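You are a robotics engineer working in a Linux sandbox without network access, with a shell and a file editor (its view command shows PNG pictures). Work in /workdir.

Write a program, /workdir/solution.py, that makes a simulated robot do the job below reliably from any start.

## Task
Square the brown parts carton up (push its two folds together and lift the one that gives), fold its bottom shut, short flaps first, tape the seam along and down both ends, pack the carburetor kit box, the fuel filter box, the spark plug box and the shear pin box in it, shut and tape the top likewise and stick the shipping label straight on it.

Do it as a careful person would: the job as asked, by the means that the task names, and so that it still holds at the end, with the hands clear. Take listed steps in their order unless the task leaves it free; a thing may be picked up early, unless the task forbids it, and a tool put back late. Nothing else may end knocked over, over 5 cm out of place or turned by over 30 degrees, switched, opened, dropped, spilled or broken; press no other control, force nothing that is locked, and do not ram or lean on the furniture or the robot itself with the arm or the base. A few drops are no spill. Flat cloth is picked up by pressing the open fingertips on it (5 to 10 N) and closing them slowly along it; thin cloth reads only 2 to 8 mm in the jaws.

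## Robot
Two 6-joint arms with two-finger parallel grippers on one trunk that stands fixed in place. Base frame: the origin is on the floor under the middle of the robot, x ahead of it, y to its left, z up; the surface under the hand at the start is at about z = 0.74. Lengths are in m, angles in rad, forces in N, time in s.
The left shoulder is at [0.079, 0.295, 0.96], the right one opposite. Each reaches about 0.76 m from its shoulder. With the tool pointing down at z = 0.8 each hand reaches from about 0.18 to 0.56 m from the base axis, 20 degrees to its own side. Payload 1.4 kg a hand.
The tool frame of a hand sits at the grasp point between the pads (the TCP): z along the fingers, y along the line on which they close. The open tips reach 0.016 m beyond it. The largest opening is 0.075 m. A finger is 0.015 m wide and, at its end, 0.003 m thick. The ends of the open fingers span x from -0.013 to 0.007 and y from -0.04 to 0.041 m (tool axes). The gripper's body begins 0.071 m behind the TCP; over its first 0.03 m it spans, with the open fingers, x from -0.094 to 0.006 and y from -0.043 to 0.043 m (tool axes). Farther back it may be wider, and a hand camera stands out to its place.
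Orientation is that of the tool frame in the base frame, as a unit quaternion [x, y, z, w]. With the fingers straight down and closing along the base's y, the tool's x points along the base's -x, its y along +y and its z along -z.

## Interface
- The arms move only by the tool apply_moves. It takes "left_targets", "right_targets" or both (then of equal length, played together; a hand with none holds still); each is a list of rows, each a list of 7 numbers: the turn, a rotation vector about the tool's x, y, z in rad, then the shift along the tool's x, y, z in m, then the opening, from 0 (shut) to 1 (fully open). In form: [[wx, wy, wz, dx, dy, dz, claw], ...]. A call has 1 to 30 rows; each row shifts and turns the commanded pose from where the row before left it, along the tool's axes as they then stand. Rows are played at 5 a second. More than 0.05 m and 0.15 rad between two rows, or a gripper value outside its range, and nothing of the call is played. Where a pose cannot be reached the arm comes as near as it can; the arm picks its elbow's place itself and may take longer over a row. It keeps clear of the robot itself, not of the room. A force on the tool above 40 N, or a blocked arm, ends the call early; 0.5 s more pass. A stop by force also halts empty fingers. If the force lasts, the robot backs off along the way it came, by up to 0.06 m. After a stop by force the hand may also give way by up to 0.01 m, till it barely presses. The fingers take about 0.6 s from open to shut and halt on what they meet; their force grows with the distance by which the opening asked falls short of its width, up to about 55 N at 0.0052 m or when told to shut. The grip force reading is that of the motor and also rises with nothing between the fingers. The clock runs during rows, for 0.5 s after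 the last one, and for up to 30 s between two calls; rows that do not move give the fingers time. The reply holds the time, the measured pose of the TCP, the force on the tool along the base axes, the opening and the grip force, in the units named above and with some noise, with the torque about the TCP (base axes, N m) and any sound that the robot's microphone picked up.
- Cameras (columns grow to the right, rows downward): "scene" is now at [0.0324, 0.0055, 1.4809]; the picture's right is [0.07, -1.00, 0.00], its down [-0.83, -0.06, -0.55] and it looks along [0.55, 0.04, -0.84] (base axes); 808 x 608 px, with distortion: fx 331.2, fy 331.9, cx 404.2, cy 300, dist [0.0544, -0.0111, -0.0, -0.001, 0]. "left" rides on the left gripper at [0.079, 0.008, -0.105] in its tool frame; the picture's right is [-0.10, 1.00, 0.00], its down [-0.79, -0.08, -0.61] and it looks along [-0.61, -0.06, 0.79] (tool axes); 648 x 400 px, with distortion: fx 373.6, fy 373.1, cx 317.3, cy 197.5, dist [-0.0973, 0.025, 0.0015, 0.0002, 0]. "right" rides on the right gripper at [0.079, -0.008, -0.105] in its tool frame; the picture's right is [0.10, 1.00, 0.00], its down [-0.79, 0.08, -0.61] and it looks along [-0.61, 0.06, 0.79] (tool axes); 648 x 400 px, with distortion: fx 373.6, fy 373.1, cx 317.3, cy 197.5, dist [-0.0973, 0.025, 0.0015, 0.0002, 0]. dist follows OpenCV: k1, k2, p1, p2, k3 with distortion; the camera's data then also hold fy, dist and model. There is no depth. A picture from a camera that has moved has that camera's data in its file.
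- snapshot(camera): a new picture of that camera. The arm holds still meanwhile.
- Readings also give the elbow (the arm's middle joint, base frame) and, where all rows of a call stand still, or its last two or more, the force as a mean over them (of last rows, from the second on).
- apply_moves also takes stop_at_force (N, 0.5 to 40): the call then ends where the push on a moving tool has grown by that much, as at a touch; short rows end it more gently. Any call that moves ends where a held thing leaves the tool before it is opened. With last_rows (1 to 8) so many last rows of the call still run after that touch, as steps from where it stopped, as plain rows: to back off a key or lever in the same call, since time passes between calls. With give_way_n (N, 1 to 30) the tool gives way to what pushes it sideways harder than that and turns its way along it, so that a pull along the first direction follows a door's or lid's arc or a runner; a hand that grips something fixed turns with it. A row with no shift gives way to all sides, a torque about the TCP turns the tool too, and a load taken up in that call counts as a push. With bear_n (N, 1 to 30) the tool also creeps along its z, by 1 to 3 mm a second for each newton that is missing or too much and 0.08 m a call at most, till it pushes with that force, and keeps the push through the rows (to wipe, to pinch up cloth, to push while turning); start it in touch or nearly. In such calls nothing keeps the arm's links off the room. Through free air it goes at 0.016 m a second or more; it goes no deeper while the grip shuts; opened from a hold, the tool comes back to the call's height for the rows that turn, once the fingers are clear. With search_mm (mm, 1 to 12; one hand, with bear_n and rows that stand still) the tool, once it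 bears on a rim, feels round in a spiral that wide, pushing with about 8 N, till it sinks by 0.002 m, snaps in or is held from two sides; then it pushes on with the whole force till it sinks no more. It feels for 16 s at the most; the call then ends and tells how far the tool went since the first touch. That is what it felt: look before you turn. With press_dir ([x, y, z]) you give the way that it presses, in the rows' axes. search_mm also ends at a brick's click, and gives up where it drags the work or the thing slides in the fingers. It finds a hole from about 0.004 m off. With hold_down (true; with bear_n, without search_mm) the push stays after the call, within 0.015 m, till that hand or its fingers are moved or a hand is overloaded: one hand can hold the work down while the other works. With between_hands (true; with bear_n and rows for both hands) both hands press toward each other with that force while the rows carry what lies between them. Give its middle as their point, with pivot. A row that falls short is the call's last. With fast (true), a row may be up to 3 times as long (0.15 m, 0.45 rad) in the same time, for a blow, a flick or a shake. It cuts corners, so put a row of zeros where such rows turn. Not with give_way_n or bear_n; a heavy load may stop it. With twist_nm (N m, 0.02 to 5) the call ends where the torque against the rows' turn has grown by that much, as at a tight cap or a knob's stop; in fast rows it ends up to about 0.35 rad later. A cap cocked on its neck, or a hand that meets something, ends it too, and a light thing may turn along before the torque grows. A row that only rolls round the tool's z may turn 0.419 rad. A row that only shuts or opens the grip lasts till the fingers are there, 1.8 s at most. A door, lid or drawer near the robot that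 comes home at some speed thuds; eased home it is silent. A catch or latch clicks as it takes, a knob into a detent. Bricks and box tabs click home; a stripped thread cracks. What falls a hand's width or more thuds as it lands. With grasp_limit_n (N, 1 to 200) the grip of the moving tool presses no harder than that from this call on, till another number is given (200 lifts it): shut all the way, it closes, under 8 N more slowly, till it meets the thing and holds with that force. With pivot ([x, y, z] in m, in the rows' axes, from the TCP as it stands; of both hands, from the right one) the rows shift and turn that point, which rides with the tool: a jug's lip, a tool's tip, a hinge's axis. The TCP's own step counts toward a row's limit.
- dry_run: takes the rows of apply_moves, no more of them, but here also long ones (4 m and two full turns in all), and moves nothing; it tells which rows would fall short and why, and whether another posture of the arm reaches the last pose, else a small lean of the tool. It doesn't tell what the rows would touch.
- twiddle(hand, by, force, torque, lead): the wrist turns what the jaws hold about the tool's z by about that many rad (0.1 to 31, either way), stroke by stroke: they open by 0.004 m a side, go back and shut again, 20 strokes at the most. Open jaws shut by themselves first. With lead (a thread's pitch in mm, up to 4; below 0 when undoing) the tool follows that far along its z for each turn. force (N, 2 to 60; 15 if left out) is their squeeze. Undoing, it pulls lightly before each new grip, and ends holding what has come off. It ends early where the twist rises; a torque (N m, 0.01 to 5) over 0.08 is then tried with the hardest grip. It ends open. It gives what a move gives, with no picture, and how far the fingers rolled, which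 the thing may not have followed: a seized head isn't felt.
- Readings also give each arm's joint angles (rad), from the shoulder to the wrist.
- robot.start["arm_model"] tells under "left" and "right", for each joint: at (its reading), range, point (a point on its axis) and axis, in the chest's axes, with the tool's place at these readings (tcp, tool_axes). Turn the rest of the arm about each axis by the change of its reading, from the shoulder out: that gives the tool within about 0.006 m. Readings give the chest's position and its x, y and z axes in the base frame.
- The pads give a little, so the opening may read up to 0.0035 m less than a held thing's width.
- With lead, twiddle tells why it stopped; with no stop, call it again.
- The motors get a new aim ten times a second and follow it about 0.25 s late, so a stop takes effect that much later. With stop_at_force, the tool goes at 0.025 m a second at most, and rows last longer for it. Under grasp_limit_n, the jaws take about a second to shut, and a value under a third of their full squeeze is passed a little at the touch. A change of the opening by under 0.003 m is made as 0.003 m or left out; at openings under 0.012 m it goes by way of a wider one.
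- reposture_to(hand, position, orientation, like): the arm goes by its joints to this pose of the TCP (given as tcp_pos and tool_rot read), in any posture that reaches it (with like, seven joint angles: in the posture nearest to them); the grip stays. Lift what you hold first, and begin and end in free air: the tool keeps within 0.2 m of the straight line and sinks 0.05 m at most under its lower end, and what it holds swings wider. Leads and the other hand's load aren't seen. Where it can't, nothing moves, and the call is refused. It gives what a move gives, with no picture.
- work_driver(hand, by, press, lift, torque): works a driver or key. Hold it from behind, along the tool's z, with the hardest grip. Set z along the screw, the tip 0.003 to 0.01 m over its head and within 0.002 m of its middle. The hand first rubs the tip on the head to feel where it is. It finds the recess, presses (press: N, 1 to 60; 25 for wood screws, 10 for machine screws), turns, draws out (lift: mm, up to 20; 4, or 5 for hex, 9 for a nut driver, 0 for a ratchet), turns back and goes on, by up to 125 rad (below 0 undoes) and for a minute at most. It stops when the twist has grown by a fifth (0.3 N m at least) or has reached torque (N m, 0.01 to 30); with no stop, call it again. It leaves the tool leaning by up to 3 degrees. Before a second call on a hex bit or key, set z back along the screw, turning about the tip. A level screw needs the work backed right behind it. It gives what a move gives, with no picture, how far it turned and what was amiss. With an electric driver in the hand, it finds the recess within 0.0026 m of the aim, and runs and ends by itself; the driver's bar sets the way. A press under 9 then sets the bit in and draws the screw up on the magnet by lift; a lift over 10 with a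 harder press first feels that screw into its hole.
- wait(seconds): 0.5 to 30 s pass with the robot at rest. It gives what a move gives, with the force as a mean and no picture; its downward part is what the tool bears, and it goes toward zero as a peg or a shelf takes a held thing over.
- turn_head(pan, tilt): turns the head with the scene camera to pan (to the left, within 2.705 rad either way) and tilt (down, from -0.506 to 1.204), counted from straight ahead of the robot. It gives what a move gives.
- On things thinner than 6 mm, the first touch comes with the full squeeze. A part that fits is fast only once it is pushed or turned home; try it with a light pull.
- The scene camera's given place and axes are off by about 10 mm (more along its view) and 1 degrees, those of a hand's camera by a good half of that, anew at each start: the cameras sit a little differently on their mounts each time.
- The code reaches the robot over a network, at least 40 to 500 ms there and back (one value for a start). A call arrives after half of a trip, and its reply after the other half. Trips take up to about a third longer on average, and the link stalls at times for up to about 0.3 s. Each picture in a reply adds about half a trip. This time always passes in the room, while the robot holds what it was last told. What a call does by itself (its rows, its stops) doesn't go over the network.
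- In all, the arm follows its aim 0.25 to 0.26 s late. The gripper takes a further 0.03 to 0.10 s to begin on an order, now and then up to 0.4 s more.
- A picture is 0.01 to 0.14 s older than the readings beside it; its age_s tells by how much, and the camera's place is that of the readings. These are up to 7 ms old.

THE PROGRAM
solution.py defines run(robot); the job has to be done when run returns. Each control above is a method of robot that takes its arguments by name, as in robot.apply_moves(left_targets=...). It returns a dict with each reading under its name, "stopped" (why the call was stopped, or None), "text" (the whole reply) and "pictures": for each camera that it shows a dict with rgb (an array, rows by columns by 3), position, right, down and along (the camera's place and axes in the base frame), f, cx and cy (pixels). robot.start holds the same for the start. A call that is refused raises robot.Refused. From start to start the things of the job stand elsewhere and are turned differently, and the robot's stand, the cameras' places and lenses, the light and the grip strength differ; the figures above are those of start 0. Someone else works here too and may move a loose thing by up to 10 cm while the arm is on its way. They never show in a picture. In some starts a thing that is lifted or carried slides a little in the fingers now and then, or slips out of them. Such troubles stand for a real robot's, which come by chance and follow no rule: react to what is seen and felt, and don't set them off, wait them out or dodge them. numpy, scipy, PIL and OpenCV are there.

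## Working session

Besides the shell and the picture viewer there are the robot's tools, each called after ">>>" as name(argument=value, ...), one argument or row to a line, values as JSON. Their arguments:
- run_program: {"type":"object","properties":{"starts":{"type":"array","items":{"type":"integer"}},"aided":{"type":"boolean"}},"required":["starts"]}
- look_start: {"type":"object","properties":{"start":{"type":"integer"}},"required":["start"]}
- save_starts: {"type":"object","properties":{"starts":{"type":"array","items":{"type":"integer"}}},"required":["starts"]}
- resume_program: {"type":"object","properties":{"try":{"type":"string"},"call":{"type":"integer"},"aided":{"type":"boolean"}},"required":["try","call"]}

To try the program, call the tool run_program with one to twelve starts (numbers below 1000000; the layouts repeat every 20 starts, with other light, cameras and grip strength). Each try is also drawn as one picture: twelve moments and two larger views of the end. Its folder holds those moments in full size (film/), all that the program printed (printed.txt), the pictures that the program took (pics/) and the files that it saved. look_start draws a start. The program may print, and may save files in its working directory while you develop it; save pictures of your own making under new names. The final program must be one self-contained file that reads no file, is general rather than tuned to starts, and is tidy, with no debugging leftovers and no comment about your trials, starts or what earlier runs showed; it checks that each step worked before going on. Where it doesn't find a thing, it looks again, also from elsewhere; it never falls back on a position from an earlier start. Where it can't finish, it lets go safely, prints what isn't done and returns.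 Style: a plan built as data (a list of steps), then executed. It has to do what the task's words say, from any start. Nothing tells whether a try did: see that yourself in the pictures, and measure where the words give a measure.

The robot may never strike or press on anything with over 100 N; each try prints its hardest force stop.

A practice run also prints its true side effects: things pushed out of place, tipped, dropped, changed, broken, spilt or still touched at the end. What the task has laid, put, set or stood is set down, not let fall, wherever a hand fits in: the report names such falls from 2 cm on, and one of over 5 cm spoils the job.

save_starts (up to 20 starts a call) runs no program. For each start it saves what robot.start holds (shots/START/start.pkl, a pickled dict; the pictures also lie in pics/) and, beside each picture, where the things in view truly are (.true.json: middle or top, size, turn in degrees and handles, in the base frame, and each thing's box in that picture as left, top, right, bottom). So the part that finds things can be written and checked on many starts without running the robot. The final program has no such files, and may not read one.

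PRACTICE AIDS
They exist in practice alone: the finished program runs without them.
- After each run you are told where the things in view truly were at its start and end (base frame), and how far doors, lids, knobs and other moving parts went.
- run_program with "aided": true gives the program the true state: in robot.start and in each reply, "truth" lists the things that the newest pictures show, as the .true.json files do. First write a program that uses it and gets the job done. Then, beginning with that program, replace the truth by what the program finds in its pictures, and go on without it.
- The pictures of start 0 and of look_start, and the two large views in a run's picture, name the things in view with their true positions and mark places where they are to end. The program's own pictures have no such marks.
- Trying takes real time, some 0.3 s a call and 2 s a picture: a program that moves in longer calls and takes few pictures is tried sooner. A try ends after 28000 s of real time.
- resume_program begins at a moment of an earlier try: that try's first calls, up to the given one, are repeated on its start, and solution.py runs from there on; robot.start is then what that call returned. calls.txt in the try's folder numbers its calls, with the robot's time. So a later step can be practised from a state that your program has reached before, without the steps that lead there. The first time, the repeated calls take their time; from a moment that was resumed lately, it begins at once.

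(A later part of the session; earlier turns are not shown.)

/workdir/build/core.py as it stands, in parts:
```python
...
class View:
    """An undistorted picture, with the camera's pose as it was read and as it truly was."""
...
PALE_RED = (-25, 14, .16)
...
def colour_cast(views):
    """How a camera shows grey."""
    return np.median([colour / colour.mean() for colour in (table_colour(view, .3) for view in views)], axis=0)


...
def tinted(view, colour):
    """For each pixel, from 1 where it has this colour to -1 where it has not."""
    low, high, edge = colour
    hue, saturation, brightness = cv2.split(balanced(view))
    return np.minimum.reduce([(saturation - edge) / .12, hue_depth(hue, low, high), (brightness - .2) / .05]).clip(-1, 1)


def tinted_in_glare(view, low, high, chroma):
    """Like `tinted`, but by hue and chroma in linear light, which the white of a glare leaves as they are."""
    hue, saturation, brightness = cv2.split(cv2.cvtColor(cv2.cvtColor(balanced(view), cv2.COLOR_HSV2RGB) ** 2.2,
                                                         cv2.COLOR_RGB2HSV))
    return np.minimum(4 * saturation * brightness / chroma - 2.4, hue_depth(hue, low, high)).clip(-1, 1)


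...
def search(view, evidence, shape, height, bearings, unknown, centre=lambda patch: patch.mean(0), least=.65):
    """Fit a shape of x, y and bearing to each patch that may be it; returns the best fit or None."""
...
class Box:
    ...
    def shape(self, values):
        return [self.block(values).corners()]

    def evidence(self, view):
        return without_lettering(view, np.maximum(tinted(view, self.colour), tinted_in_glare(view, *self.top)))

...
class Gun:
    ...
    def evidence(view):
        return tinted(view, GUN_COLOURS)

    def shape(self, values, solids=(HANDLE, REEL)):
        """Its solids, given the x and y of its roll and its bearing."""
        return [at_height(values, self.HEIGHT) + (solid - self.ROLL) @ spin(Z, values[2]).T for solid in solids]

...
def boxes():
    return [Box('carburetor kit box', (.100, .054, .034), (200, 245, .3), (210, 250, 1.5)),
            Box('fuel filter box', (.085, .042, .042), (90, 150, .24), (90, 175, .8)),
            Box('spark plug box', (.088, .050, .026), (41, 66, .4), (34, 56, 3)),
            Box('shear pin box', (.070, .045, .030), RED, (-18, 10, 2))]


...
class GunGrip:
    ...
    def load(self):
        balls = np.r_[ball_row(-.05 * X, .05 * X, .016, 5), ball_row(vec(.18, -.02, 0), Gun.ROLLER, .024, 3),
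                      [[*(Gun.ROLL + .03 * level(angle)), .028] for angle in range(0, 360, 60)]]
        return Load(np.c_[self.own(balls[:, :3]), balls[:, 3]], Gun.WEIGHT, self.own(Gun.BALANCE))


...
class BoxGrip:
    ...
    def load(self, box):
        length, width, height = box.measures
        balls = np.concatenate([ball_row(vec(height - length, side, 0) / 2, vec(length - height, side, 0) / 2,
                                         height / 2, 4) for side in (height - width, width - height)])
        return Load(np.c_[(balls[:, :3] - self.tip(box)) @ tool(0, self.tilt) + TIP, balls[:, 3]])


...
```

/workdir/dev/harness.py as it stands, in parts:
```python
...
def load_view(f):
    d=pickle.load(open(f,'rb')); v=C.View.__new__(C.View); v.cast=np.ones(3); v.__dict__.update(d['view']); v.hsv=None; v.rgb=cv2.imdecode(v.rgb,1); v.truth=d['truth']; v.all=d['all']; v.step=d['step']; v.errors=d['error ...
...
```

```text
truly, parts that move: brown parts carton left bottom flap turns from 90 (shut) to 0 (open) degrees: 0 at the start, 0 to 0 on the way, 0 at the end; brown parts carton right wall turns from 90 (shut) to 0 (open) degrees: 2 at the start, 2 to 2 on the way, 2 at the end; brown parts carton right top flap turns from 90 (shut) to 0 (open) degrees: -0 at the start, -0 to -0 on the way, -0 at the end; brown parts carton front bottom flap turns from 90 (shut) to 0 (open) degrees: 0 at the start, 0 to 0 on the way, 0 at the end; brown parts carton left wall turns from 90 (shut) to 0 (open) degrees: 2 at the start, 2 to 2 on the way, 2 at the end; brown parts carton right bottom flap turns from 90 (shut) to 0 (open) degrees: -0 at the start, -0 to -0 on the way, -0 at the end; brown parts carton back wall turns from 90 (shut) to 0 (open) degrees: 178 at the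 start, 178 to 178 on the way, 178 at the end; brown parts carton back top flap turns from 90 (shut) to 0 (open) degrees: 0 at the start, 0 to 0 on the way, 0 at the end
Trying to raise a flap of the flat carton: the flat carton cannot be brought within reach.
Trying to raise a flap of the flat carton: the flat carton cannot be brought within reach.
Trying to raise a flap of the flat carton: the flat carton cannot be brought within reach.
Trying to raise a flap of the flat carton: the flat carton cannot be brought within reach.
Trying to raise a flap of the flat carton: the flat carton cannot be brought within reach.
Not done: raise a flap of the flat carton; take the carton by that flap; square the carton; stand it bottom up; fold the short bottom flaps; fold the long bottom flaps; turn the tape gun round for the bottom; take the tape gun for the bottom; tape the bottom; lay the tape gun down; check the bottom tape; bring the carton to the middle; tip it on its end; tip it upright; bring it back for packing; spread the near top flap; pack the carburetor kit box; pack the fuel filter box; pack the spark plug box; pack the shear pin box; fold the short top flaps; fold the long top flaps; turn the tape gun round for the top; take the tape gun for the top; tape the top; lay the tape gun down; check the top tape; put the tape gun back; turn the carton for the label; take the label; lay the label on the carton; press the label on.

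start 104: the program ran to its end; ended at 1176 s after 718 calls; force stops 0; side effects: none; picture: runs/113_start104/film.png
truly, at the start (base frame, m): brown parts carton middle [0.486, 0.032, 0.742], turned -103.0 degrees; carburetor kit box middle [0.486, 0.302, 0.757], turned 117.0 degrees; brown parts carton inside top [0.44, 0.043, 0.818], turned -103.0 degrees; fuel filter box middle [0.503, 0.441, 0.761], turned -79.0 degrees; spark plug box middle [0.37, 0.311, 0.753], turned -159.0 degrees; shear pin box middle [0.416, 0.464, 0.755], turned 71.0 degrees; shipping label middle [0.674, -0.242, 0.815], turned -92.0 degrees; brown parts carton back bottom flap middle [0.363, -0.092, 0.751], turned to 0.0 degrees (shut 90.0, open 0.0); brown parts carton front bottom flap middle [0.397, 0.053, 0.742], turned to 0.0 degrees (shut 90.0, open 0.0); brown parts carton left bottom flap middle [0.408, 0.082, 0.748], turned to 0.0 degrees (shut 90.0, open 0.0); brown parts carton back wall middle [0.452, -0.113, 0.751], turned to 178.0 degrees (shut 90.0, open 0.0); brown parts carton left wall middle [0.493, 0.062, 0.748], turned to 2.0 degrees (shut 90.0, open 0.0); brown parts carton back top flap middle [0.54, -0.134, 0.751], turned to 0.0 degrees (shut 90.0, open 0.0); brown parts carton front top flap middle [0.575, 0.012, 0.742], turned to 0.0 degrees (shut 90.0, open 0.0); brown parts carton left top flap middle [0.578, 0.042, 0.748], turned to 0.0 degrees (shut 90.0, open 0.0); red tape gun middle [0.424, -0.353, 0.769], turned 1.0 degrees
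truly, at the end (base frame, m): brown parts carton middle [0.447, 0.028, 0.795], turned -27.0 degrees; shear pin box middle [0.475, -0.032, 0.762], turned -27.0 degrees; shipping label middle [0.674, -0.242, 0.815], turned -92.0 degrees; red tape gun middle [0.445, -0.406, 0.769], turned -85.0 degrees
truly, parts that move: brown parts carton back bottom flap turns from 90 (shut) to 0 (open) degrees: 0 at the start, -82.7 to 90.3 on the way, 90 at the end; brown parts carton front bottom flap turns from 90 (shut) to 0 (open) degrees: 0 at the start, -0.9 to 90.3 on the way, 90 at the end; brown parts carton left bottom flap turns from 90 (shut) to 0 (open) degrees: 0 at the start, 0 to 148.4 on the way, 89.8 at the end; brown parts carton back wall turns from 90 (shut) to 0 (open) degrees: 178 at the start, 45 to 178 on the way, 92.4 at the end; brown parts carton left wall turns from 90 (shut) to 0 (open) degrees: 2 at the start, 2 to 135 on the way, 87.6 at the end; brown parts carton back top flap turns from 90 (shut) to 0 (open) degrees: 0 at the start, -1 to 90.3 on the way, 90.3 at the end; brown parts carton front top flap turns from 90 (shut) to 0 (open) degrees: 0 at the start, -0.7 to 90.3 on the way, 90.3 at the end; brown parts carton left top flap turns from 90 (shut) to 0 (open) degrees: 0 at the start, -77.9 to 135.3 on the way, 90 at the end
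Trying to pack the carburetor kit box: the carburetor kit box is not where it was.
Trying to put the tape gun back: the tape gun has turned in the fingers.
Trying to put the tape gun back: the tape gun has turned in the fingers.
Trying to put the tape gun back: the tape gun has turned in the fingers.
Trying to put the tape gun back: the tape gun has turned in the fingers.
Trying to put the tape gun back: the tape gun has turned in the fingers.
Not done: put the tape gun back; turn the carton for the label; take the label; lay the label on the carton; press the label on.

start 105: the program ran to its end; ended at 1360 s after 730 calls; force stops 0; side effects: none; picture: runs/113_start105/film.png
truly, at the start (base frame, m): brown parts carton middle [0.43, -0.035, 0.742], turned -90.0 degrees; carburetor kit box middle [0.529, 0.322, 0.757], turned -129.0 degrees; brown parts carton inside top [0.383, -0.035, 0.818], turned -90.0 degrees; fuel filter box middle [0.48, 0.202, 0.761], turned 113.0 degrees; spark plug box middle [0.34, 0.181, 0.753], turned -32.0 degrees; shear pin box middle [0.321, 0.377, 0.755], turned -175.0 degrees; shipping label middle [0.6, -0.355, 0.815], turned -90.0 degrees; brown parts carton front bottom flap middle [0.339, -0.035, 0.742], turned to 0.0 degrees (shut 90.0, open 0.0); brown parts carton back bottom flap middle [0.339, -0.185, 0.751], turned to 0.0 degrees (shut 90.0, open 0.0); brown parts carton left bottom flap middle [0.343, -0.005, 0.748], turned to 0.0 degrees (shut 90.0, open 0.0); brown parts carton back wall middle [0.43, -0.185, 0.751], turned to 178.0 degrees (shut 90.0, open 0.0); brown parts carton left wall middle [0.43, -0.005, 0.748], turned to 2.0 degrees (shut 90.0, open 0.0); brown parts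 carton front top flap middle [0.521, -0.035, 0.742], turned to 0.0 degrees (shut 90.0, open 0.0); brown parts carton left top flap middle [0.517, -0.005, 0.748], turned to 0.0 degrees (shut 90.0, open 0.0); brown parts carton back top flap middle [0.521, -0.185, 0.751], turned to 0.0 degrees (shut 90.0, open 0.0); label feeder middle [0.626, -0.355, 0.777], turned -90.0 degrees
truly, at the end (base frame, m): brown parts carton middle [0.424, 0.111, 0.795], turned 11.0 degrees; shear pin box middle [0.483, 0.077, 0.762], turned -168.0 degrees; shipping label middle [0.442, 0.07, 0.85], turned -79.0 degrees; red tape gun middle [0.439, -0.491, 0.769], turned 1.0 degrees
truly, parts that move: brown parts carton front bottom flap turns from 90 (shut) to 0 (open) degrees: 0 at the start, -0.1 to 90.3 on the way, 90 at the end; brown parts carton back bottom flap turns from 90 (shut) to 0 (open) degrees: 0 at the start, -83.9 to 90.3 on the way, 90 at the end; brown parts carton left bottom flap turns from 90 (shut) to 0 (open) degrees: 0 at the start, 0 to 150.4 on the way, 89.8 at the end; brown parts carton back wall turns from 90 (shut) to 0 (open) degrees: 178 at the start, 45 to 178 on the way, 92.6 at the end; brown parts carton left wall turns from 90 (shut) to 0 (open) degrees: 2 at the start, 2 to 135 on the way, 87.4 at the end; brown parts carton front top flap turns from 90 (shut) to 0 (open) degrees: 0 at the start, 0 to 90.3 on the way, 90.3 at the end; brown parts carton left top flap turns from 90 (shut) to 0 (open) degrees: 0 at the start, -67 to 135.3 on the way, 90 at the end; brown parts carton back top flap turns from 90 (shut) to 0 (open) degrees: 0 at the start, -1.1 to 90.3 on the way, 90.2 at the end
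The carton is packed, taped and labelled.

start 106: the program ran to its end; ended at 1477 s after 837 calls; force stops 0; side effects: none; picture: runs/113_start106/film.png
truly, at the start (base frame, m): carburetor kit box middle [0.629, 0.15, 0.757], turned 6.0 degrees; brown parts carton inside top [0.249, -0.147, 0.818], turned -104.0 degrees; fuel filter box middle [0.513, 0.075, 0.761], turned -151.0 degrees; spark plug box middle [0.345, 0.072, 0.753], turned -134.0 degrees; shear pin box middle [0.519, 0.231, 0.755], turned -135.0 degrees; shipping label middle [0.223, -0.471, 0.815], turned -147.0 degrees; brown parts carton back wall middle [0.259, -0.304, 0.751], turned to 178.0 degrees (shut 90.0, open 0.0); brown parts carton back top flap middle [0.348, -0.326, 0.751], turned to 0.0 degrees (shut 90.0, open 0.0); brown parts carton front top flap middle [0.384, -0.181, 0.742], turned to 0.0 degrees (shut 90.0, open 0.0); brown parts carton left wall middle [0.302, -0.129, 0.748], turned to 2.0 degrees (shut 90.0, open 0.0); brown parts carton left top flap middle [0.387, -0.151, 0.748], turned to 0.0 degrees (shut 90.0, open 0.0); brown parts carton back bottom flap middle [0.17, -0.282, 0.751], turned to 0.0 degrees (shut 90.0, open 0.0); brown parts carton front bottom flap middle [0.207, -0.137, 0.742], turned to 0.0 degrees (shut 90.0, open 0.0); brown parts carton left bottom flap middle [0.218, -0.108, 0.748], turned to 0.0 degrees (shut 90.0, open 0.0); label feeder middle [0.238, -0.493, 0.777], turned -147.0 degrees; carton leaflet middle [0.614, -0.409, 0.873], turned -137.0 degrees
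truly, at the end (base frame, m): brown parts carton middle [0.424, 0.091, 0.795], turned 10.0 degrees; brown parts carton inside top [0.438, 0.015, 0.748], turned 10.0 degrees; spark plug box middle [0.64, 0.054, 0.753], turned 135.0 degrees; shear pin box middle [0.48, 0.05, 0.762], turned -171.0 degrees; shipping label middle [0.438, 0.045, 0.85], turned -79.0 degrees; label feeder middle [0.238, -0.493, 0.777], turned -147.0 degrees; red tape gun middle [0.066, -0.588, 0.769], turned -36.0 degrees; carton leaflet middle [0.614, -0.409, 0.873], turned -137.0 degrees
truly, parts that move: brown parts carton back wall turns from 90 (shut) to 0 (open) degrees: 178 at the start, 45 to 178 on the way, 92.5 at the end; brown parts carton back top flap turns from 90 (shut) to 0 (open) degrees: 0 at the start, -2.2 to 90.3 on the way, 90.2 at the end; brown parts carton front top flap turns from 90 (shut) to 0 (open) degrees: 0 at the start, -1.3 to 90.3 on the way, 90.3 at the end; brown parts carton left wall turns from 90 (shut) to 0 (open) degrees: 2 at the start, 2 to 135 on the way, 87.5 at the end; brown parts carton left top flap turns from 90 (shut) to 0 (open) degrees: 0 at the start, -71 to 135.3 on the way, 90 at the end; brown parts carton back bottom flap turns from 90 (shut) to 0 (open) degrees: 0 at the start, -75.5 to 90.3 on the way, 90 at the end; brown parts carton front bottom flap turns from 90 (shut) to 0 (open) degrees: 0 at the start, 0 to 90.3 on the way, 90 at the end; brown parts carton left bottom flap turns from 90 (shut) to 0 (open) degrees: 0 at the start, 0 to 147.7 on the way, 89.8 at the end
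The carton is packed, taped and labelled.

start 107: the program ran to its end; ended at 1291 s after 761 calls; force stops 0; side effects: none; picture: runs/113_start107/film.png
truly, at the start (base frame, m): brown parts carton middle [0.458, -0.125, 0.742], turned -104.0 degrees; carburetor kit box middle [0.542, 0.147, 0.757], turned -168.0 degrees; brown parts carton inside top [0.413, -0.114, 0.818], turned -104.0 degrees; fuel filter box middle [0.665, -0.044, 0.761], turned -176.0 degrees; spark plug box middle [0.385, 0.133, 0.753], turned -159.0 degrees; shear pin box middle [0.52, 0.288, 0.755], turned 14.0 degrees; shipping label middle [0.706, -0.412, 0.815], turned -69.0 degrees; brown parts carton back bottom flap middle [0.334, -0.248, 0.751], turned to 0.0 degrees (shut 90.0, open 0.0); brown parts carton front bottom flap middle [0.37, -0.103, 0.742], turned to 0.0 degrees (shut 90.0, open 0.0); brown parts carton left bottom flap middle [0.381, -0.075, 0.748], turned to 0.0 degrees (shut 90.0, open 0.0); brown parts carton back wall middle [0.422, -0.27, 0.751], turned to 178.0 degrees (shut 90.0, open 0.0); brown parts carton left wall middle [0.466, -0.096, 0.748], turned to 2.0 degrees (shut 90.0, open 0.0); brown parts carton back top flap middle [0.511, -0.293, 0.751], turned to 0.0 degrees (shut 90.0, open 0.0); brown parts carton front top flap middle [0.547, -0.147, 0.742], turned to 0.0 degrees (shut 90.0, open 0.0); brown parts carton left top flap middle [0.551, -0.117, 0.748], turned to 0.0 degrees (shut 90.0, open 0.0)
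truly, at the end (base frame, m): brown parts carton middle [0.442, 0.034, 0.795], turned -26.0 degrees; shear pin box middle [0.471, -0.031, 0.762], turned -23.0 degrees; shipping label middle [0.706, -0.412, 0.815], turned -69.0 degrees; red tape gun middle [0.515, -0.477, 0.769], turned -96.0 degrees
truly, parts that move: brown parts carton back bottom flap turns from 90 (shut) to 0 (open) degrees: 0 at the start, -74.3 to 90.3 on the way, 90.2 at the end; brown parts carton front bottom flap turns from 90 (shut) to 0 (open) degrees: 0 at the start, 0 to 90.3 on the way, 90 at the end; brown parts carton left bottom flap turns from 90 (shut) to 0 (open) degrees: 0 at the start, 0 to 150.8 on the way, 89.8 at the end; brown parts carton back wall turns from 90 (shut) to 0 (open) degrees: 178 at the start, 45 to 178 on the way, 92.6 at the end; brown parts carton left wall turns from 90 (shut) to 0 (open) degrees: 2 at the start, 2 to 135 on the way, 87.4 at the end; brown parts carton back top flap turns from 90 (shut) to 0 (open) degrees: 0 at the start, -0.9 to 90.3 on the way, 90.3 at the end; brown parts carton front top flap turns from 90 (shut) to 0 (open) degrees: 0 at the start, 0 to 90.3 on the way, 90.3 at the end; brown parts carton left top flap turns from 90 (shut) to 0 (open) degrees: 0 at the start, -63.3 to 135.3 on the way, 90 at the end
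Trying to put the tape gun back: the tape gun has turned in the fingers.
Trying to put the tape gun back: the tape gun has turned in the fingers.
Trying to put the tape gun back: the tape gun has turned in the fingers.
Trying to put the tape gun back: the tape gun has turned in the fingers.
Trying to put the tape gun back: the tape gun has turned in the fingers.
Not done: put the tape gun back; turn the carton for the label; take the label; lay the label on the carton; press the label on.

start 108: the program ran to its end; ended at 1251 s after 744 calls; force stops 0; side effects: none; picture: runs/113_start108/film.png
truly, at the start (base frame, m): brown parts carton middle [0.43, 0.015, 0.742], turned -90.0 degrees; carburetor kit box middle [0.516, 0.378, 0.757], turned -5.0 degrees; brown parts carton inside top [0.383, 0.015, 0.818], turned -90.0 degrees; fuel filter box middle [0.53, 0.284, 0.761], turned -42.0 degrees; spark plug box middle [0.313, 0.286, 0.753], turned 172.0 degrees; shear pin box middle [0.327, 0.404, 0.755], turned -26.0 degrees; shipping label middle [0.6, -0.305, 0.815], turned -90.0 degrees; brown parts carton front bottom flap middle [0.339, 0.015, 0.742], turned to 0.0 degrees (shut 90.0, open 0.0); brown parts carton left bottom flap middle [0.343, 0.045, 0.748], turned to 0.0 degrees (shut 90.0, open 0.0); brown parts carton back bottom flap middle [0.339, -0.135, 0.751], turned to 0.0 degrees (shut 90.0, open 0.0); brown parts carton left wall middle [0.43, 0.045, 0.748], turned to 2.0 degrees (shut 90.0, open 0.0); brown parts carton back wall middle [0.43, -0.135, 0.751], turned to 178.0 degrees (shut 90.0, open 0.0); brown parts carton left top flap middle [0.517, 0.045, 0.748], turned to 0.0 degrees (shut 90.0, open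 0.0); brown parts carton front top flap middle [0.521, 0.015, 0.742], turned to 0.0 degrees (shut 90.0, open 0.0); brown parts carton back top flap middle [0.521, -0.135, 0.751], turned to 0.0 degrees (shut 90.0, open 0.0)
truly, at the end (base frame, m): brown parts carton middle [0.437, 0.11, 0.795], turned 11.0 degrees; shear pin box middle [0.495, 0.078, 0.762], turned 11.0 degrees; shipping label middle [0.446, 0.07, 0.85], turned -78.0 degrees; red tape gun middle [0.437, -0.433, 0.769], turned 5.0 degrees
truly, parts that move: brown parts carton front bottom flap turns from 90 (shut) to 0 (open) degrees: 0 at the start, 0 to 90.3 on the way, 90 at the end; brown parts carton left bottom flap turns from 90 (shut) to 0 (open) degrees: 0 at the start, 0 to 151.8 on the way, 89.8 at the end; brown parts carton back bottom flap turns from 90 (shut) to 0 (open) degrees: 0 at the start, -76.5 to 90.3 on the way, 90.2 at the end; brown parts carton left wall turns from 90 (shut) to 0 (open) degrees: 2 at the start, 2 to 135 on the way, 88.4 at the end; brown parts carton back wall turns from 90 (shut) to 0 (open) degrees: 178 at the start, 45 to 178 on the way, 91.6 at the end; brown parts carton left top flap turns from 90 (shut) to 0 (open) degrees: 0 at the start, -71.1 to 135.3 on the way, 89.9 at the end; brown parts carton front top flap turns from 90 (shut) to 0 (open) degrees: 0 at the start, 0 to 90.3 on the way, 90.2 at the end; brown parts carton back top flap turns from 90 (shut) to 0 (open) degrees: 0 at the start, -1.2 to 90.3 on the way, 90.2 at the end
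Trying to pack the carburetor kit box: the carburetor kit box is not where it was.
Trying to pack the carburetor kit box: a move ended early (stopped in row 6 (left hand): the held thing left the tool; the commanded pose is now the measured one).
The carton is packed, taped and labelled.

start 109: the program ran to its end; ended at 1274 s after 758 calls; force stops 0; side effects: none; picture: runs/113_start109/film.png
truly, at the start (base frame, m): brown parts carton middle [0.348, -0.061, 0.742], turned -62.0 degrees; carburetor kit box middle [0.454, 0.253, 0.757], turned -48.0 degrees; brown parts carton inside top [0.307, -0.084, 0.818], turned -62.0 degrees; fuel filter box middle [0.443, 0.149, 0.761], turned -173.0 degrees; spark plug box middle [0.263, 0.163, 0.753], turned -167.0 degrees; shear pin box middle [0.296, 0.345, 0.755], turned 51.0 degrees; shipping label middle [0.609, -0.359, 0.815], turned -93.0 degrees; brown parts carton front bottom flap middle [0.268, -0.105, 0.742], turned to 0.0 degrees (shut 90.0, open 0.0); brown parts carton left bottom flap middle [0.257, -0.076, 0.748], turned to 0.0 degrees (shut 90.0, open 0.0); brown parts carton back bottom flap middle [0.339, -0.237, 0.751], turned to 0.0 degrees (shut 90.0, open 0.0); brown parts carton left wall middle [0.334, -0.035, 0.748], turned to 2.0 degrees (shut 90.0, open 0.0); brown parts carton back wall middle [0.42, -0.193, 0.751], turned to 178.0 degrees (shut 90.0, open 0.0); brown parts carton left top flap middle [0.411, 0.007, 0.748], turned to 0.0 degrees (shut 90.0, open 0.0); brown parts carton front top flap middle [0.429, -0.018, 0.742], turned to 0.0 degrees (shut 90.0, open 0.0); brown parts carton back top flap middle [0.5, -0.15, 0.751], turned to 0.0 degrees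 (shut 90.0, open 0.0)
truly, at the end (base frame, m): brown parts carton middle [0.419, 0.116, 0.795], turned 12.0 degrees; shear pin box middle [0.475, 0.079, 0.762], turned 12.0 degrees; shipping label middle [0.426, 0.073, 0.85], turned -77.0 degrees; red tape gun middle [0.394, -0.526, 0.769], turned -5.0 degrees
truly, parts that move: brown parts carton front bottom flap turns from 90 (shut) to 0 (open) degrees: 0 at the start, -4.4 to 90.3 on the way, 90 at the end; brown parts carton left bottom flap turns from 90 (shut) to 0 (open) degrees: 0 at the start, 0 to 151.2 on the way, 89.8 at the end; brown parts carton back bottom flap turns from 90 (shut) to 0 (open) degrees: 0 at the start, -43 to 90.3 on the way, 90.2 at the end; brown parts carton left wall turns from 90 (shut) to 0 (open) degrees: 2 at the start, 2 to 135 on the way, 87.4 at the end; brown parts carton back wall turns from 90 (shut) to 0 (open) degrees: 178 at the start, 45 to 178 on the way, 92.6 at the end; brown parts carton left top flap turns from 90 (shut) to 0 (open) degrees: 0 at the start, -66.8 to 135.3 on the way, 90 at the end; brown parts carton front top flap turns from 90 (shut) to 0 (open) degrees: 0 at the start, 0 to 90.3 on the way, 90.3 at the end; brown parts carton back top flap turns from 90 (shut) to 0 (open) degrees: 0 at the start, -3.6 to 90.3 on the way, 90.2 at the end
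Trying to pack the carburetor kit box: the carburetor kit box is not where it was.
The carton is packed, taped and labelled.

start 110: the program ran to its end; ended at 1398 s after 788 calls; force stops 0; side effects: none; picture: runs/113_start110/film.png
truly, at the start (base frame, m): brown parts carton middle [0.272, -0.085, 0.742], turned -78.0 degrees; carburetor kit box middle [0.481, 0.024, 0.757], turned 22.0 degrees; brown parts carton inside top [0.226, -0.094, 0.818], turned -78.0 degrees; fuel filter box middle [0.421, 0.347, 0.761], turned 62.0 degrees; spark plug box middle [0.3, 0.142, 0.753], turned -81.0 degrees; shear pin box middle [0.273, 0.265, 0.755], turned -81.0 degrees; shipping label middle [0.565, -0.389, 0.815], turned -80.0 degrees; brown parts carton back wall middle [0.303, -0.231, 0.751], turned to 178.0 degrees (shut 90.0, open 0.0); brown parts carton left top flap middle [0.351, -0.037, 0.748], turned to 0.0 degrees (shut 90.0, open 0.0); brown parts carton back top flap middle [0.392, -0.213, 0.751], turned to 0.0 degrees (shut 90.0, open 0.0); brown parts carton left wall middle [0.266, -0.055, 0.748], turned to 2.0 degrees (shut 90.0, open 0.0); brown parts carton back bottom flap middle [0.213, -0.25, 0.751], turned to 0.0 degrees (shut 90.0, open 0.0); brown parts carton front top flap middle [0.361, -0.066, 0.742], turned to 0.0 degrees (shut 90.0, open 0.0); brown parts carton front bottom flap middle [0.183, -0.104, 0.742], turned to 0.0 degrees (shut 90.0, open 0.0); brown parts carton left bottom flap middle [0.18, -0.073, 0.748], turned to 0.0 degrees (shut 90.0, open 0.0); red tape gun middle [0.328, -0.419, 0.769], turned -6.0 degrees
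truly, at the end (base frame, m): brown parts carton middle [0.446, 0.033, 0.795], turned -26.0 degrees; shear pin box middle [0.477, -0.033, 0.762], turned -24.0 degrees; shipping label middle [0.565, -0.389, 0.815], turned -80.0 degrees; red tape gun middle [0.378, -0.42, 0.769], turned -114.0 degrees; label feeder middle [0.591, -0.384, 0.777], turned -80.0 degrees
truly, parts that move: brown parts carton back wall turns from 90 (shut) to 0 (open) degrees: 178 at the start, 45 to 178 on the way, 92.6 at the end; brown parts carton left top flap turns from 90 (shut) to 0 (open) degrees: 0 at the start, -77.5 to 135.3 on the way, 90 at the end; brown parts carton back top flap turns from 90 (shut) to 0 (open) degrees: 0 at the start, -1.6 to 90.3 on the way, 90.3 at the end; brown parts carton left wall turns from 90 (shut) to 0 (open) degrees: 2 at the start, 2 to 135 on the way, 87.4 at the end; brown parts carton back bottom flap turns from 90 (shut) to 0 (open) degrees: 0 at the start, -69.1 to 90.3 on the way, 90 at the end; brown parts carton front top flap turns from 90 (shut) to 0 (open) degrees: 0 at the start, 0 to 90.3 on the way, 90.3 at the end; brown parts carton front bottom flap turns from 90 (shut) to 0 (open) degrees: 0 at the start, -1.6 to 90.3 on the way, 90 at the end; brown parts carton left bottom flap turns from 90 (shut) to 0 (open) degrees: 0 at the start, 0 to 152.1 on the way, 89.8 at the end
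Trying to move the boxes out of the way: a move ended early (stopped in row 6 (left hand): the held thing left the tool; the commanded pose is now the measured one).
Trying to put the tape gun back: the tape gun has turned in the fingers.
Trying to put the tape gun back: the tape gun has turned in the fingers.
Trying to put the tape gun back: the tape gun has turned in the fingers.
Trying to put the tape gun back: the tape gun has turned in the fingers.
Trying to put the tape gun back: the tape gun has turned in the fingers.
Not done: put the tape gun back; turn the carton for the label; take the label; lay the label on the carton; press the label on.

start 111: the program ran to its end; ended at 1234 s after 728 calls; force stops 0; side effects: none; picture: runs/113_start111/film.png
truly, at the start (base frame, m): brown parts carton middle [0.373, -0.058, 0.742], turned -119.0 degrees; carburetor kit box middle [0.488, 0.278, 0.757], turned 83.0 degrees; brown parts carton inside top [0.332, -0.035, 0.818], turned -119.0 degrees; fuel filter box middle [0.453, 0.157, 0.761], turned -93.0 degrees; spark plug box middle [0.355, 0.337, 0.753], turned -129.0 degrees; shear pin box middle [0.375, 0.135, 0.755], turned 122.0 degrees; shipping label middle [0.595, -0.313, 0.815], turned -100.0 degrees; brown parts carton back wall middle [0.301, -0.189, 0.751], turned to 178.0 degrees (shut 90.0, open 0.0); brown parts carton back bottom flap middle [0.221, -0.145, 0.751], turned to 0.0 degrees (shut 90.0, open 0.0); brown parts carton back top flap middle [0.38, -0.233, 0.751], turned to 0.0 degrees (shut 90.0, open 0.0); brown parts carton front bottom flap middle [0.294, -0.014, 0.742], turned to 0.0 degrees (shut 90.0, open 0.0); brown parts carton left wall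 middle [0.388, -0.032, 0.748], turned to 2.0 degrees (shut 90.0, open 0.0); brown parts carton left bottom flap middle [0.312, 0.011, 0.748], turned to 0.0 degrees (shut 90.0, open 0.0); brown parts carton front top flap middle [0.453, -0.102, 0.742], turned to 0.0 degrees (shut 90.0, open 0.0); brown parts carton left top flap middle [0.464, -0.074, 0.748], turned to 0.0 degrees (shut 90.0, open 0.0); red tape gun middle [0.379, -0.37, 0.769], turned 2.0 degrees
truly, at the end (base frame, m): brown parts carton middle [0.428, 0.113, 0.795], turned 9.0 degrees; brown parts carton inside top [0.44, 0.037, 0.748], turned 9.0 degrees; shear pin box middle [0.491, 0.077, 0.762], turned -169.0 degrees; shipping label middle [0.438, 0.069, 0.85], turned -81.0 degrees; red tape gun middle [0.375, -0.368, 0.769], turned 2.0 degrees
truly, parts that move: brown parts carton back wall turns from 90 (shut) to 0 (open) degrees: 178 at the start, 45 to 178 on the way, 92.6 at the end; brown parts carton back bottom flap turns from 90 (shut) to 0 (open) degrees: 0 at the start, -71.2 to 90.3 on the way, 90 at the end; brown parts carton back top flap turns from 90 (shut) to 0 (open) degrees: 0 at the start, -1.3 to 90.3 on the way, 90.2 at the end; brown parts carton front bottom flap turns from 90 (shut) to 0 (open) degrees: 0 at the start, 0 to 90.3 on the way, 90 at the end; brown parts carton left wall turns from 90 (shut) to 0 (open) degrees: 2 at the start, 2 to 135 on the way, 87.4 at the end; brown parts carton left bottom flap turns from 90 (shut) to 0 (open) degrees: 0 at the start, 0 to 150.1 on the way, 89.8 at the end; brown parts carton front top flap turns from 90 (shut) to 0 (open) degrees: 0 at the start, 0 to 90.3 on the way, 90.2 at the end; brown parts carton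 left top flap turns from 90 (shut) to 0 (open) degrees: 0 at the start, -70 to 135.2 on the way, 89.9 at the end
The carton is packed, taped and labelled.
```

```bash
cd /workdir; ls runs/113_start106 | head; ls runs/113_start106/pics | wc -l; ls runs/113_start106/pics | tail -50 | tr '\n' ' '; head -c 600 runs/113_start106/calls.txt
```

```text
calls.txt
film
film.png
pics
printed.txt
solution.py
300
719_right.json 719_right.png 721_right.json 721_right.png 730_scene.json 730_scene.png 733_scene.json 733_scene.png 777_scene.json 777_scene.png 778_scene.json 778_scene.png 780_scene.json 780_scene.png 782_scene.json 782_scene.png 785_scene.json 785_scene.png 790_right.json 790_right.png 794_right.json 794_right.png 796_right.json 796_right.png 804_scene.json 804_scene.png 806_scene.json 806_scene.png 808_scene.json 808_scene.png 811_scene.json 811_scene.png 814_scene.json 814_scene.png 827_scene.json 827_scene.png 828_scene.json 828_scene.png 831_right.json 831_right.png 838_right.json 838_right.png 840_scene.json 840_scene.png 845_scene.json 845_scene.png 848_scene.json 848_scene.png 874_scene.json 874_scene.png 1 1.8 s apply_moves
2 4.0 s apply_moves
3 5.6 s turn_head
4 5.7 s snapshot
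5 7.4 s turn_head
6 7.5 s snapshot
7 8.9 s turn_head
8 9.0 s snapshot
9 10.3 s turn_head
10 10.4 s snapshot
11 13.5 s apply_moves
12 14.6 s wait
13 14.7 s snapshot
14 18.8 s apply_moves
15 19.9 s wait
16 19.9 s snapshot
17 22.4 s apply_moves
18 23.5 s wait
19 23.6 s snapshot
20 27.0 s apply_moves
21 28.1 s wait
22 28.2 s snapshot
23 30.1 s apply_moves
24 31.2 s wait
25 31.3 s snapshot
26 34.0 s apply_moves
27 35.1 s wait
28 35.2 s snapshot
29 38.7 s apply_moves
30 39.8 s wait
31 39.9 s snapshot
32 44.5 s apply_moves
33 
```

View /workdir/runs/113_start106/film.png

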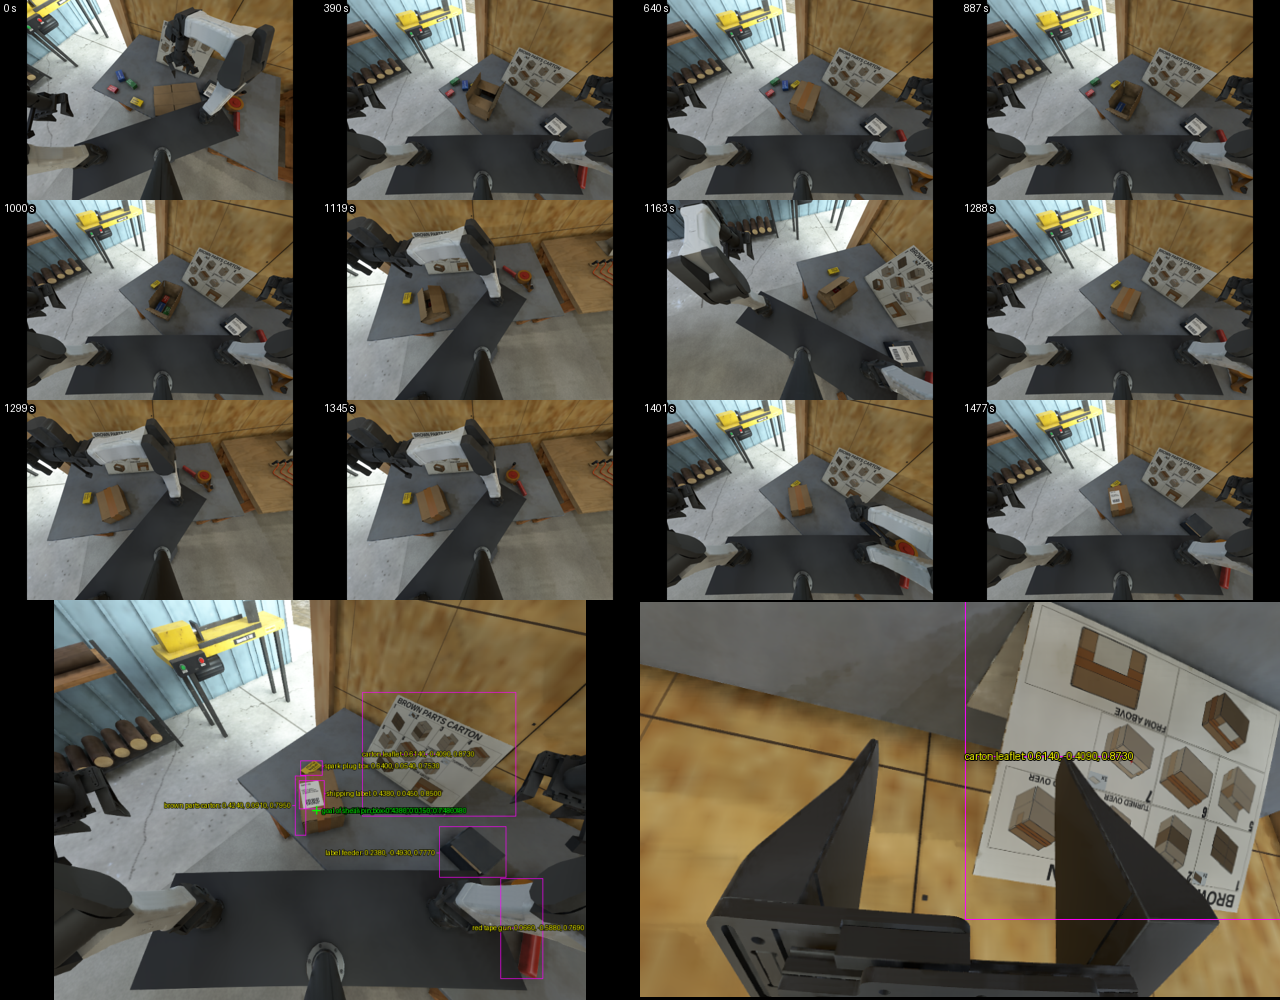

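```bash
cd /workdir && awk '$2>880 && $2<1005 && $4=="snapshot"{printf "%s@%s ",$1,$2}' runs/113_start106/calls.txt; echo; ls runs/113_start106/pics/*.png | sed 's/.*\///; s/.png//' | awk -F_ '$1>480 && $1<660' | tr '\n' ' '; cat runs/113_start106/pics/874_scene.json; sed -n 1,200p src/30_camera.py | head -60
```

```text
500@885.7 501@886.6 502@887.5 505@893.8 508@896.7 524@918.9 527@923.5 530@926.6 550@958.1 551@958.9 552@959.6 553@960.4 556@964.7 559@967.4 579@999.6 580@1000.5 
486_scene 487_scene 488_scene 491_left 494_left 510_scene 513_left 516_left 536_scene 537_scene 538_scene 541_left 544_left 560_scene 563_left 566_left 586_scene 587_scene 588_scene 589_scene 592_left 595_left 615_scene 616_scene 632_scene 646_scene 647_scene {"position": [0.0319, -0.0001, 1.4802], "right": [-0.001, -1.0, 0.0], "down": [-0.8407, 0.0009, -0.5415], "along": [0.5415, -0.0006, -0.8407], "f": 295.7, "cx": 404.2, "cy": 300.0, "fy": 296.4, "dist": [0.0544, -0.0111, -0.0, -0.001, 0], "model": "radial", "age_s": 0.036}# ---------------------------------------------------------------------------------------------
# Cameras, and their calibration together with the arms
# ---------------------------------------------------------------------------------------------

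class View:
    """An undistorted picture, with the camera's pose as it was read and as it truly was."""

    def __init__(self, picture, arm=None):
        self.focus, self.middle = vec(picture['f'], picture['fy']), vec(picture['cx'], picture['cy'])
        lens = np.r_[np.c_[np.diag(self.focus), self.middle], [Z]]
        straight = cv2.initUndistortRectifyMap(lens, np.array(picture['dist'], float), None, lens,
                                               picture['rgb'].shape[1::-1], cv2.CV_32FC1)
        self.rgb = cv2.remap(picture['rgb'], *straight, cv2.INTER_CUBIC)
        self.robot, self.cast, self.hsv = np.zeros((0, 4)), np.ones(3), None
        self.told = np.array(picture['position']), np.c_[picture['right'], picture['down'], picture['along']]
        self.place, self.axes = self.told
        self.side = arm.side if arm else 0
        if arm:
            self.reading = arm.reading
            self.strain = weight_torque(arm.side, arm.reading) - arm.torque()
            self.hand = chain(arm.side, arm.reading)[:2]

    def pose(self, errors):
        """The true pose, given the mount's shift and turn and the joints' offsets and flex."""
        place, axes = self.told
        if self.side:
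            point, turn = chain(self.side, self.reading + errors[6:12] + errors[12:18] * self.strain)[:2]
            change = turn @ self.hand[1].T
            place, axes = point + change @ (place - self.hand[0]), change @ axes
        return place + axes @ errors[:3], axes @ from_rotvec(errors[3:6])

    def pixels(self, points):
        local = (np.reshape(points, (-1, 3)) - self.place) @ self.axes
        return local[:, :2] / np.maximum(local[:, 2:], .02) * self.focus + self.middle

    def slopes(self, pixels):
        return (np.reshape(pixels, (-1, 2)) - self.middle) / self.focus

    def on_level(self, pixels, z):
        """Where the rays of these pixels meet the level plane at height z."""
        slopes = self.slopes(pixels)
        rays = np.c_[slopes, np.ones(len(slopes))] @ self.axes.T
        return self.place + rays * (z - self.place[2]) / np.minimum(rays[:, 2:], -.01)


def features(view):
    grey = cv2.cvtColor(view.rgb, cv2.COLOR_RGB2GRAY)
    keys, looks = cv2.SIFT_create(1500, contrastThreshold=.02).detectAndCompute(grey, None)
    if len(keys) < 10:
        return np.zeros((0, 2)), np.zeros((0, 128), np.float32)
    return view.slopes(np.array([key.pt for key in keys]) - .25), np.sqrt(looks / looks.sum(1, keepdims=True))


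def matches(first, second):
    """Index pairs of the features that two pictures share."""
    (slopes_a, looks_a), (slopes_b, looks_b) = first, second
    if min(len(looks_a), len(looks_b)) < 10:
        return []
    unlike = 1 - looks_a @ looks_b.T
    rows, best = np.arange(len(unlike)), unlike.argmin(1)
```

```bash
cd /workdir && cat > dev/rawview.py <<'EOF'
"""Views from the pictures of an unaided run"""
import json,cv2,numpy as np
import harness as H
from core import *
def raw(path):
    d=json.load(open(path+'.json')); d['rgb']=cv2.imread(path+'.png')[...,::-1].copy(); v=View(d)
    if 'scene' not in path: v.side=1 if 'left' in path else -1
    return v
EOF
dev/py <<'EOF'
from rawview import *
v=raw('runs/113_start106/pics/588_scene'); v.cast=colour_cast([v]); b=boxes()[2]
a=tinted(v,b.colour); g=tinted_in_glare(v,*b.top); e=b.evidence(v)
f=lambda e:np.dstack([((e+1)*127).astype(np.uint8)]*3)
c=lambda im:cv2.resize(im[210:380,320:490],None,fx=2,fy=2,interpolation=cv2.INTER_NEAREST)
cv2.imwrite('pics/a.png',np.hstack([c(v.rgb[...,::-1]),c(f(a)),c(f(g)),c(f(e))]))
EOF
```

```text
(no output)
```

View /workdir/pics/a.png

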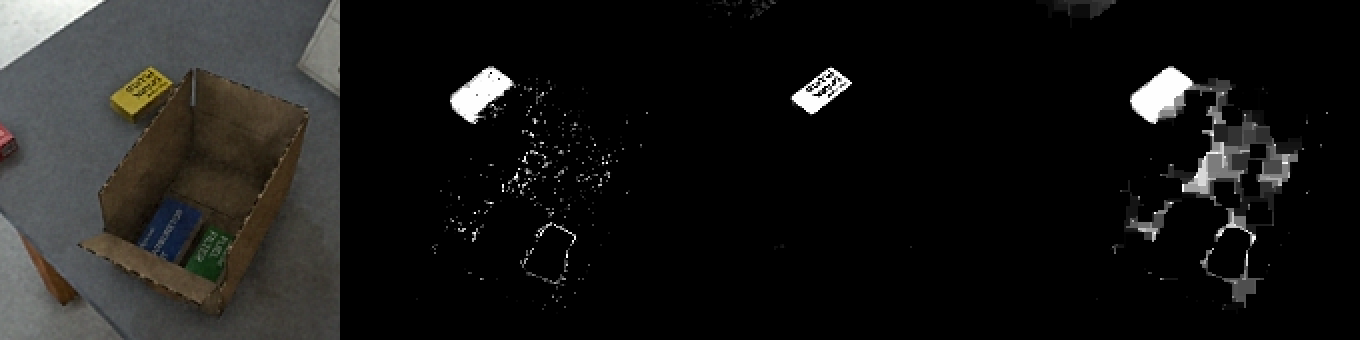

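```bash
cd /workdir && dev/py <<'EOF'
from rawview import *
import glob
rows=[]
for s in (104,107,110):
    fs=sorted(glob.glob(f'runs/113_start{s}/pics/*_right.png'),key=lambda f:int(f.split('/')[-1].split('_')[0]))
    ims=[]
    allv=[raw(f[:-4]) for f in fs[:9]]
    cast=np.median([np.median(v.rgb[:100].reshape(-1,3),0) for v in allv],0)
    for f in fs[-2:]:
        v=raw(f[:-4]); v.cast=np.ones(3)
        ims.append(v.rgb[...,::-1]); 
        try: m=tinted(v,PALE_RED)>0
        except Exception as e: print(e); m=np.zeros(v.rgb.shape[:2],bool)
        ims.append(np.dstack([m.astype(np.uint8)*255]*3))
    rows.append(np.hstack(ims))
cv2.imwrite('pics/a.png',cv2.resize(np.vstack(rows),None,fx=.5,fy=.5))
EOF
```

```text
(no output)
```

View /workdir/pics/a.png

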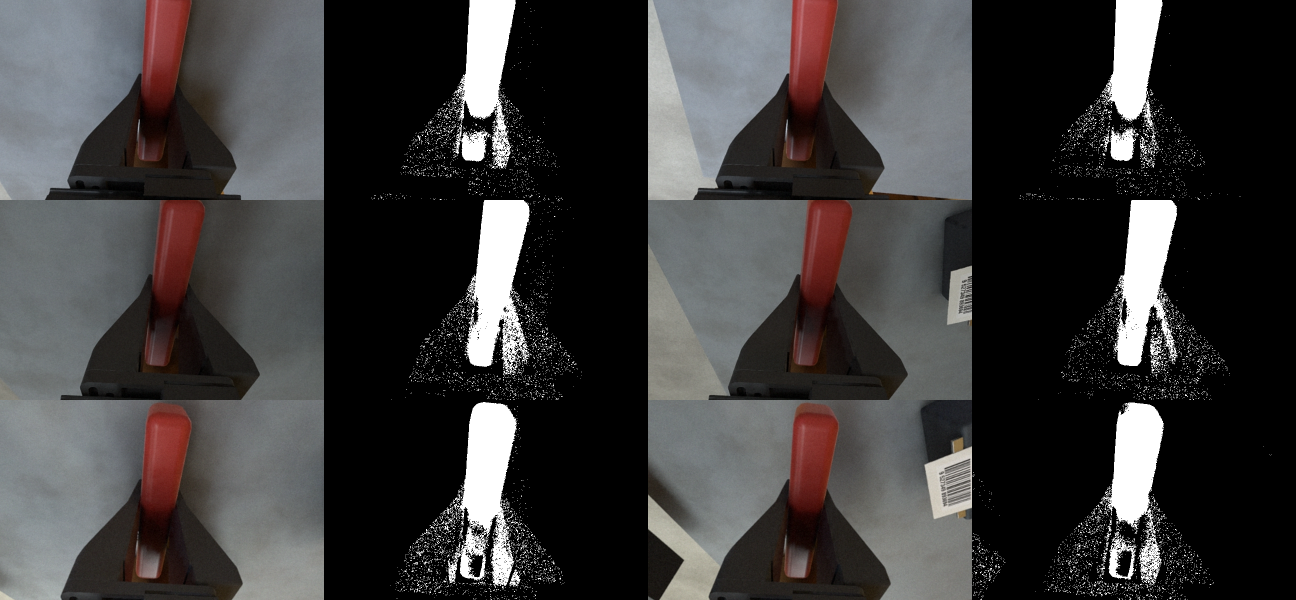

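```bash
cd /workdir && dev/py <<'EOF'
from rawview import *
import glob,re
def noise(v):
    g=v.rgb.astype(np.float32); r=g-cv2.GaussianBlur(g,(0,0),2); d=r[...,0]-r[...,1]
    return round(float(1.48*np.median(np.abs(d))),1)
num=lambda f:int(re.search(r'(\d+)_\w+\.p',f).group(1))
for s in range(100,112):
    out=[]
    for cam in ('scene','left','right'):
        fs=sorted(glob.glob(f'runs/113_start{s}/pics/*_{cam}.png'),key=num); v=raw(fs[5][:-4]); out.append((noise(v),int(np.median(v.rgb))))
    print(s,out,end=' ; ' if s%2==0 else '\n')
for k,d in enumerate(sorted(glob.glob('runs/112_*'))):
    out=[]
    for cam in ('scene','left','right'):
        fs=sorted(glob.glob(f'{d}/v*_{cam}.pkl'),key=num); v=H.load_view(fs[4]); out.append((noise(v),int(np.median(v.rgb))))
    print(d[9:],out,end=' ; ' if k%2==0 else '\n')
EOF
grep -h "^    gun \(\[\|None\)" runs/112_*/log.txt | awk '{print $NF}' | sort -n | tr '\n' ' '
```

```text
100 [(0.8, 96), (0.9, 142), (1.1, 96)] ; 101 [(0.8, 118), (0.9, 150), (0.9, 133)]
102 [(1.1, 105), (0.9, 134), (1.4, 157)] ; 103 [(1.1, 114), (1.1, 179), (0.9, 138)]
104 [(1.4, 93), (1.1, 129), (1.5, 106)] ; 105 [(0.9, 110), (0.9, 111), (1.1, 121)]
106 [(1.5, 75), (0.8, 92), (1.4, 113)] ; 107 [(1.0, 97), (1.1, 106), (1.4, 103)]
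108 [(1.3, 119), (0.9, 149), (1.6, 154)] ; 109 [(0.9, 96), (1.6, 115), (1.2, 122)]
110 [(0.9, 85), (1.1, 136), (1.7, 142)] ; 111 [(1.0, 97), (0.9, 116), (1.5, 166)]
start26 [(1.2, 89), (0.9, 98), (0.8, 128)] ; start44 [(1.3, 104), (1.7, 154), (1.0, 149)]
start46 [(0.8, 99), (0.9, 113), (1.2, 151)] ; start66 [(0.8, 80), (1.0, 116), (1.3, 137)]
start80 [(0.7, 98), (0.9, 153), (0.9, 96)] ; start82 [(0.7, 95), (1.3, 113), (0.8, 132)]
start86 [(1.3, 112), (0.9, 141), (0.8, 135)] ; start88 [(1.3, 111), (1.0, 154), (0.9, 143)]
start89 [(0.8, 97), (0.8, 106), (1.1, 135)] ; start90 [(1.0, 109), (1.0, 155), (0.8, 132)]
start91 [(0.8, 109), (1.0, 159), (0.8, 151)] ; start92 [(0.8, 64), (1.1, 121), (0.8, 76)]
65 86 87 87 88 89 89 89 89 90 90 90 91 91 91 91 92 92 92 92 92 92 92 92 93 93 93 94 94 94 94 94 94 94 95 95 95 95 95 95 96 96 96 96 96 97 
```

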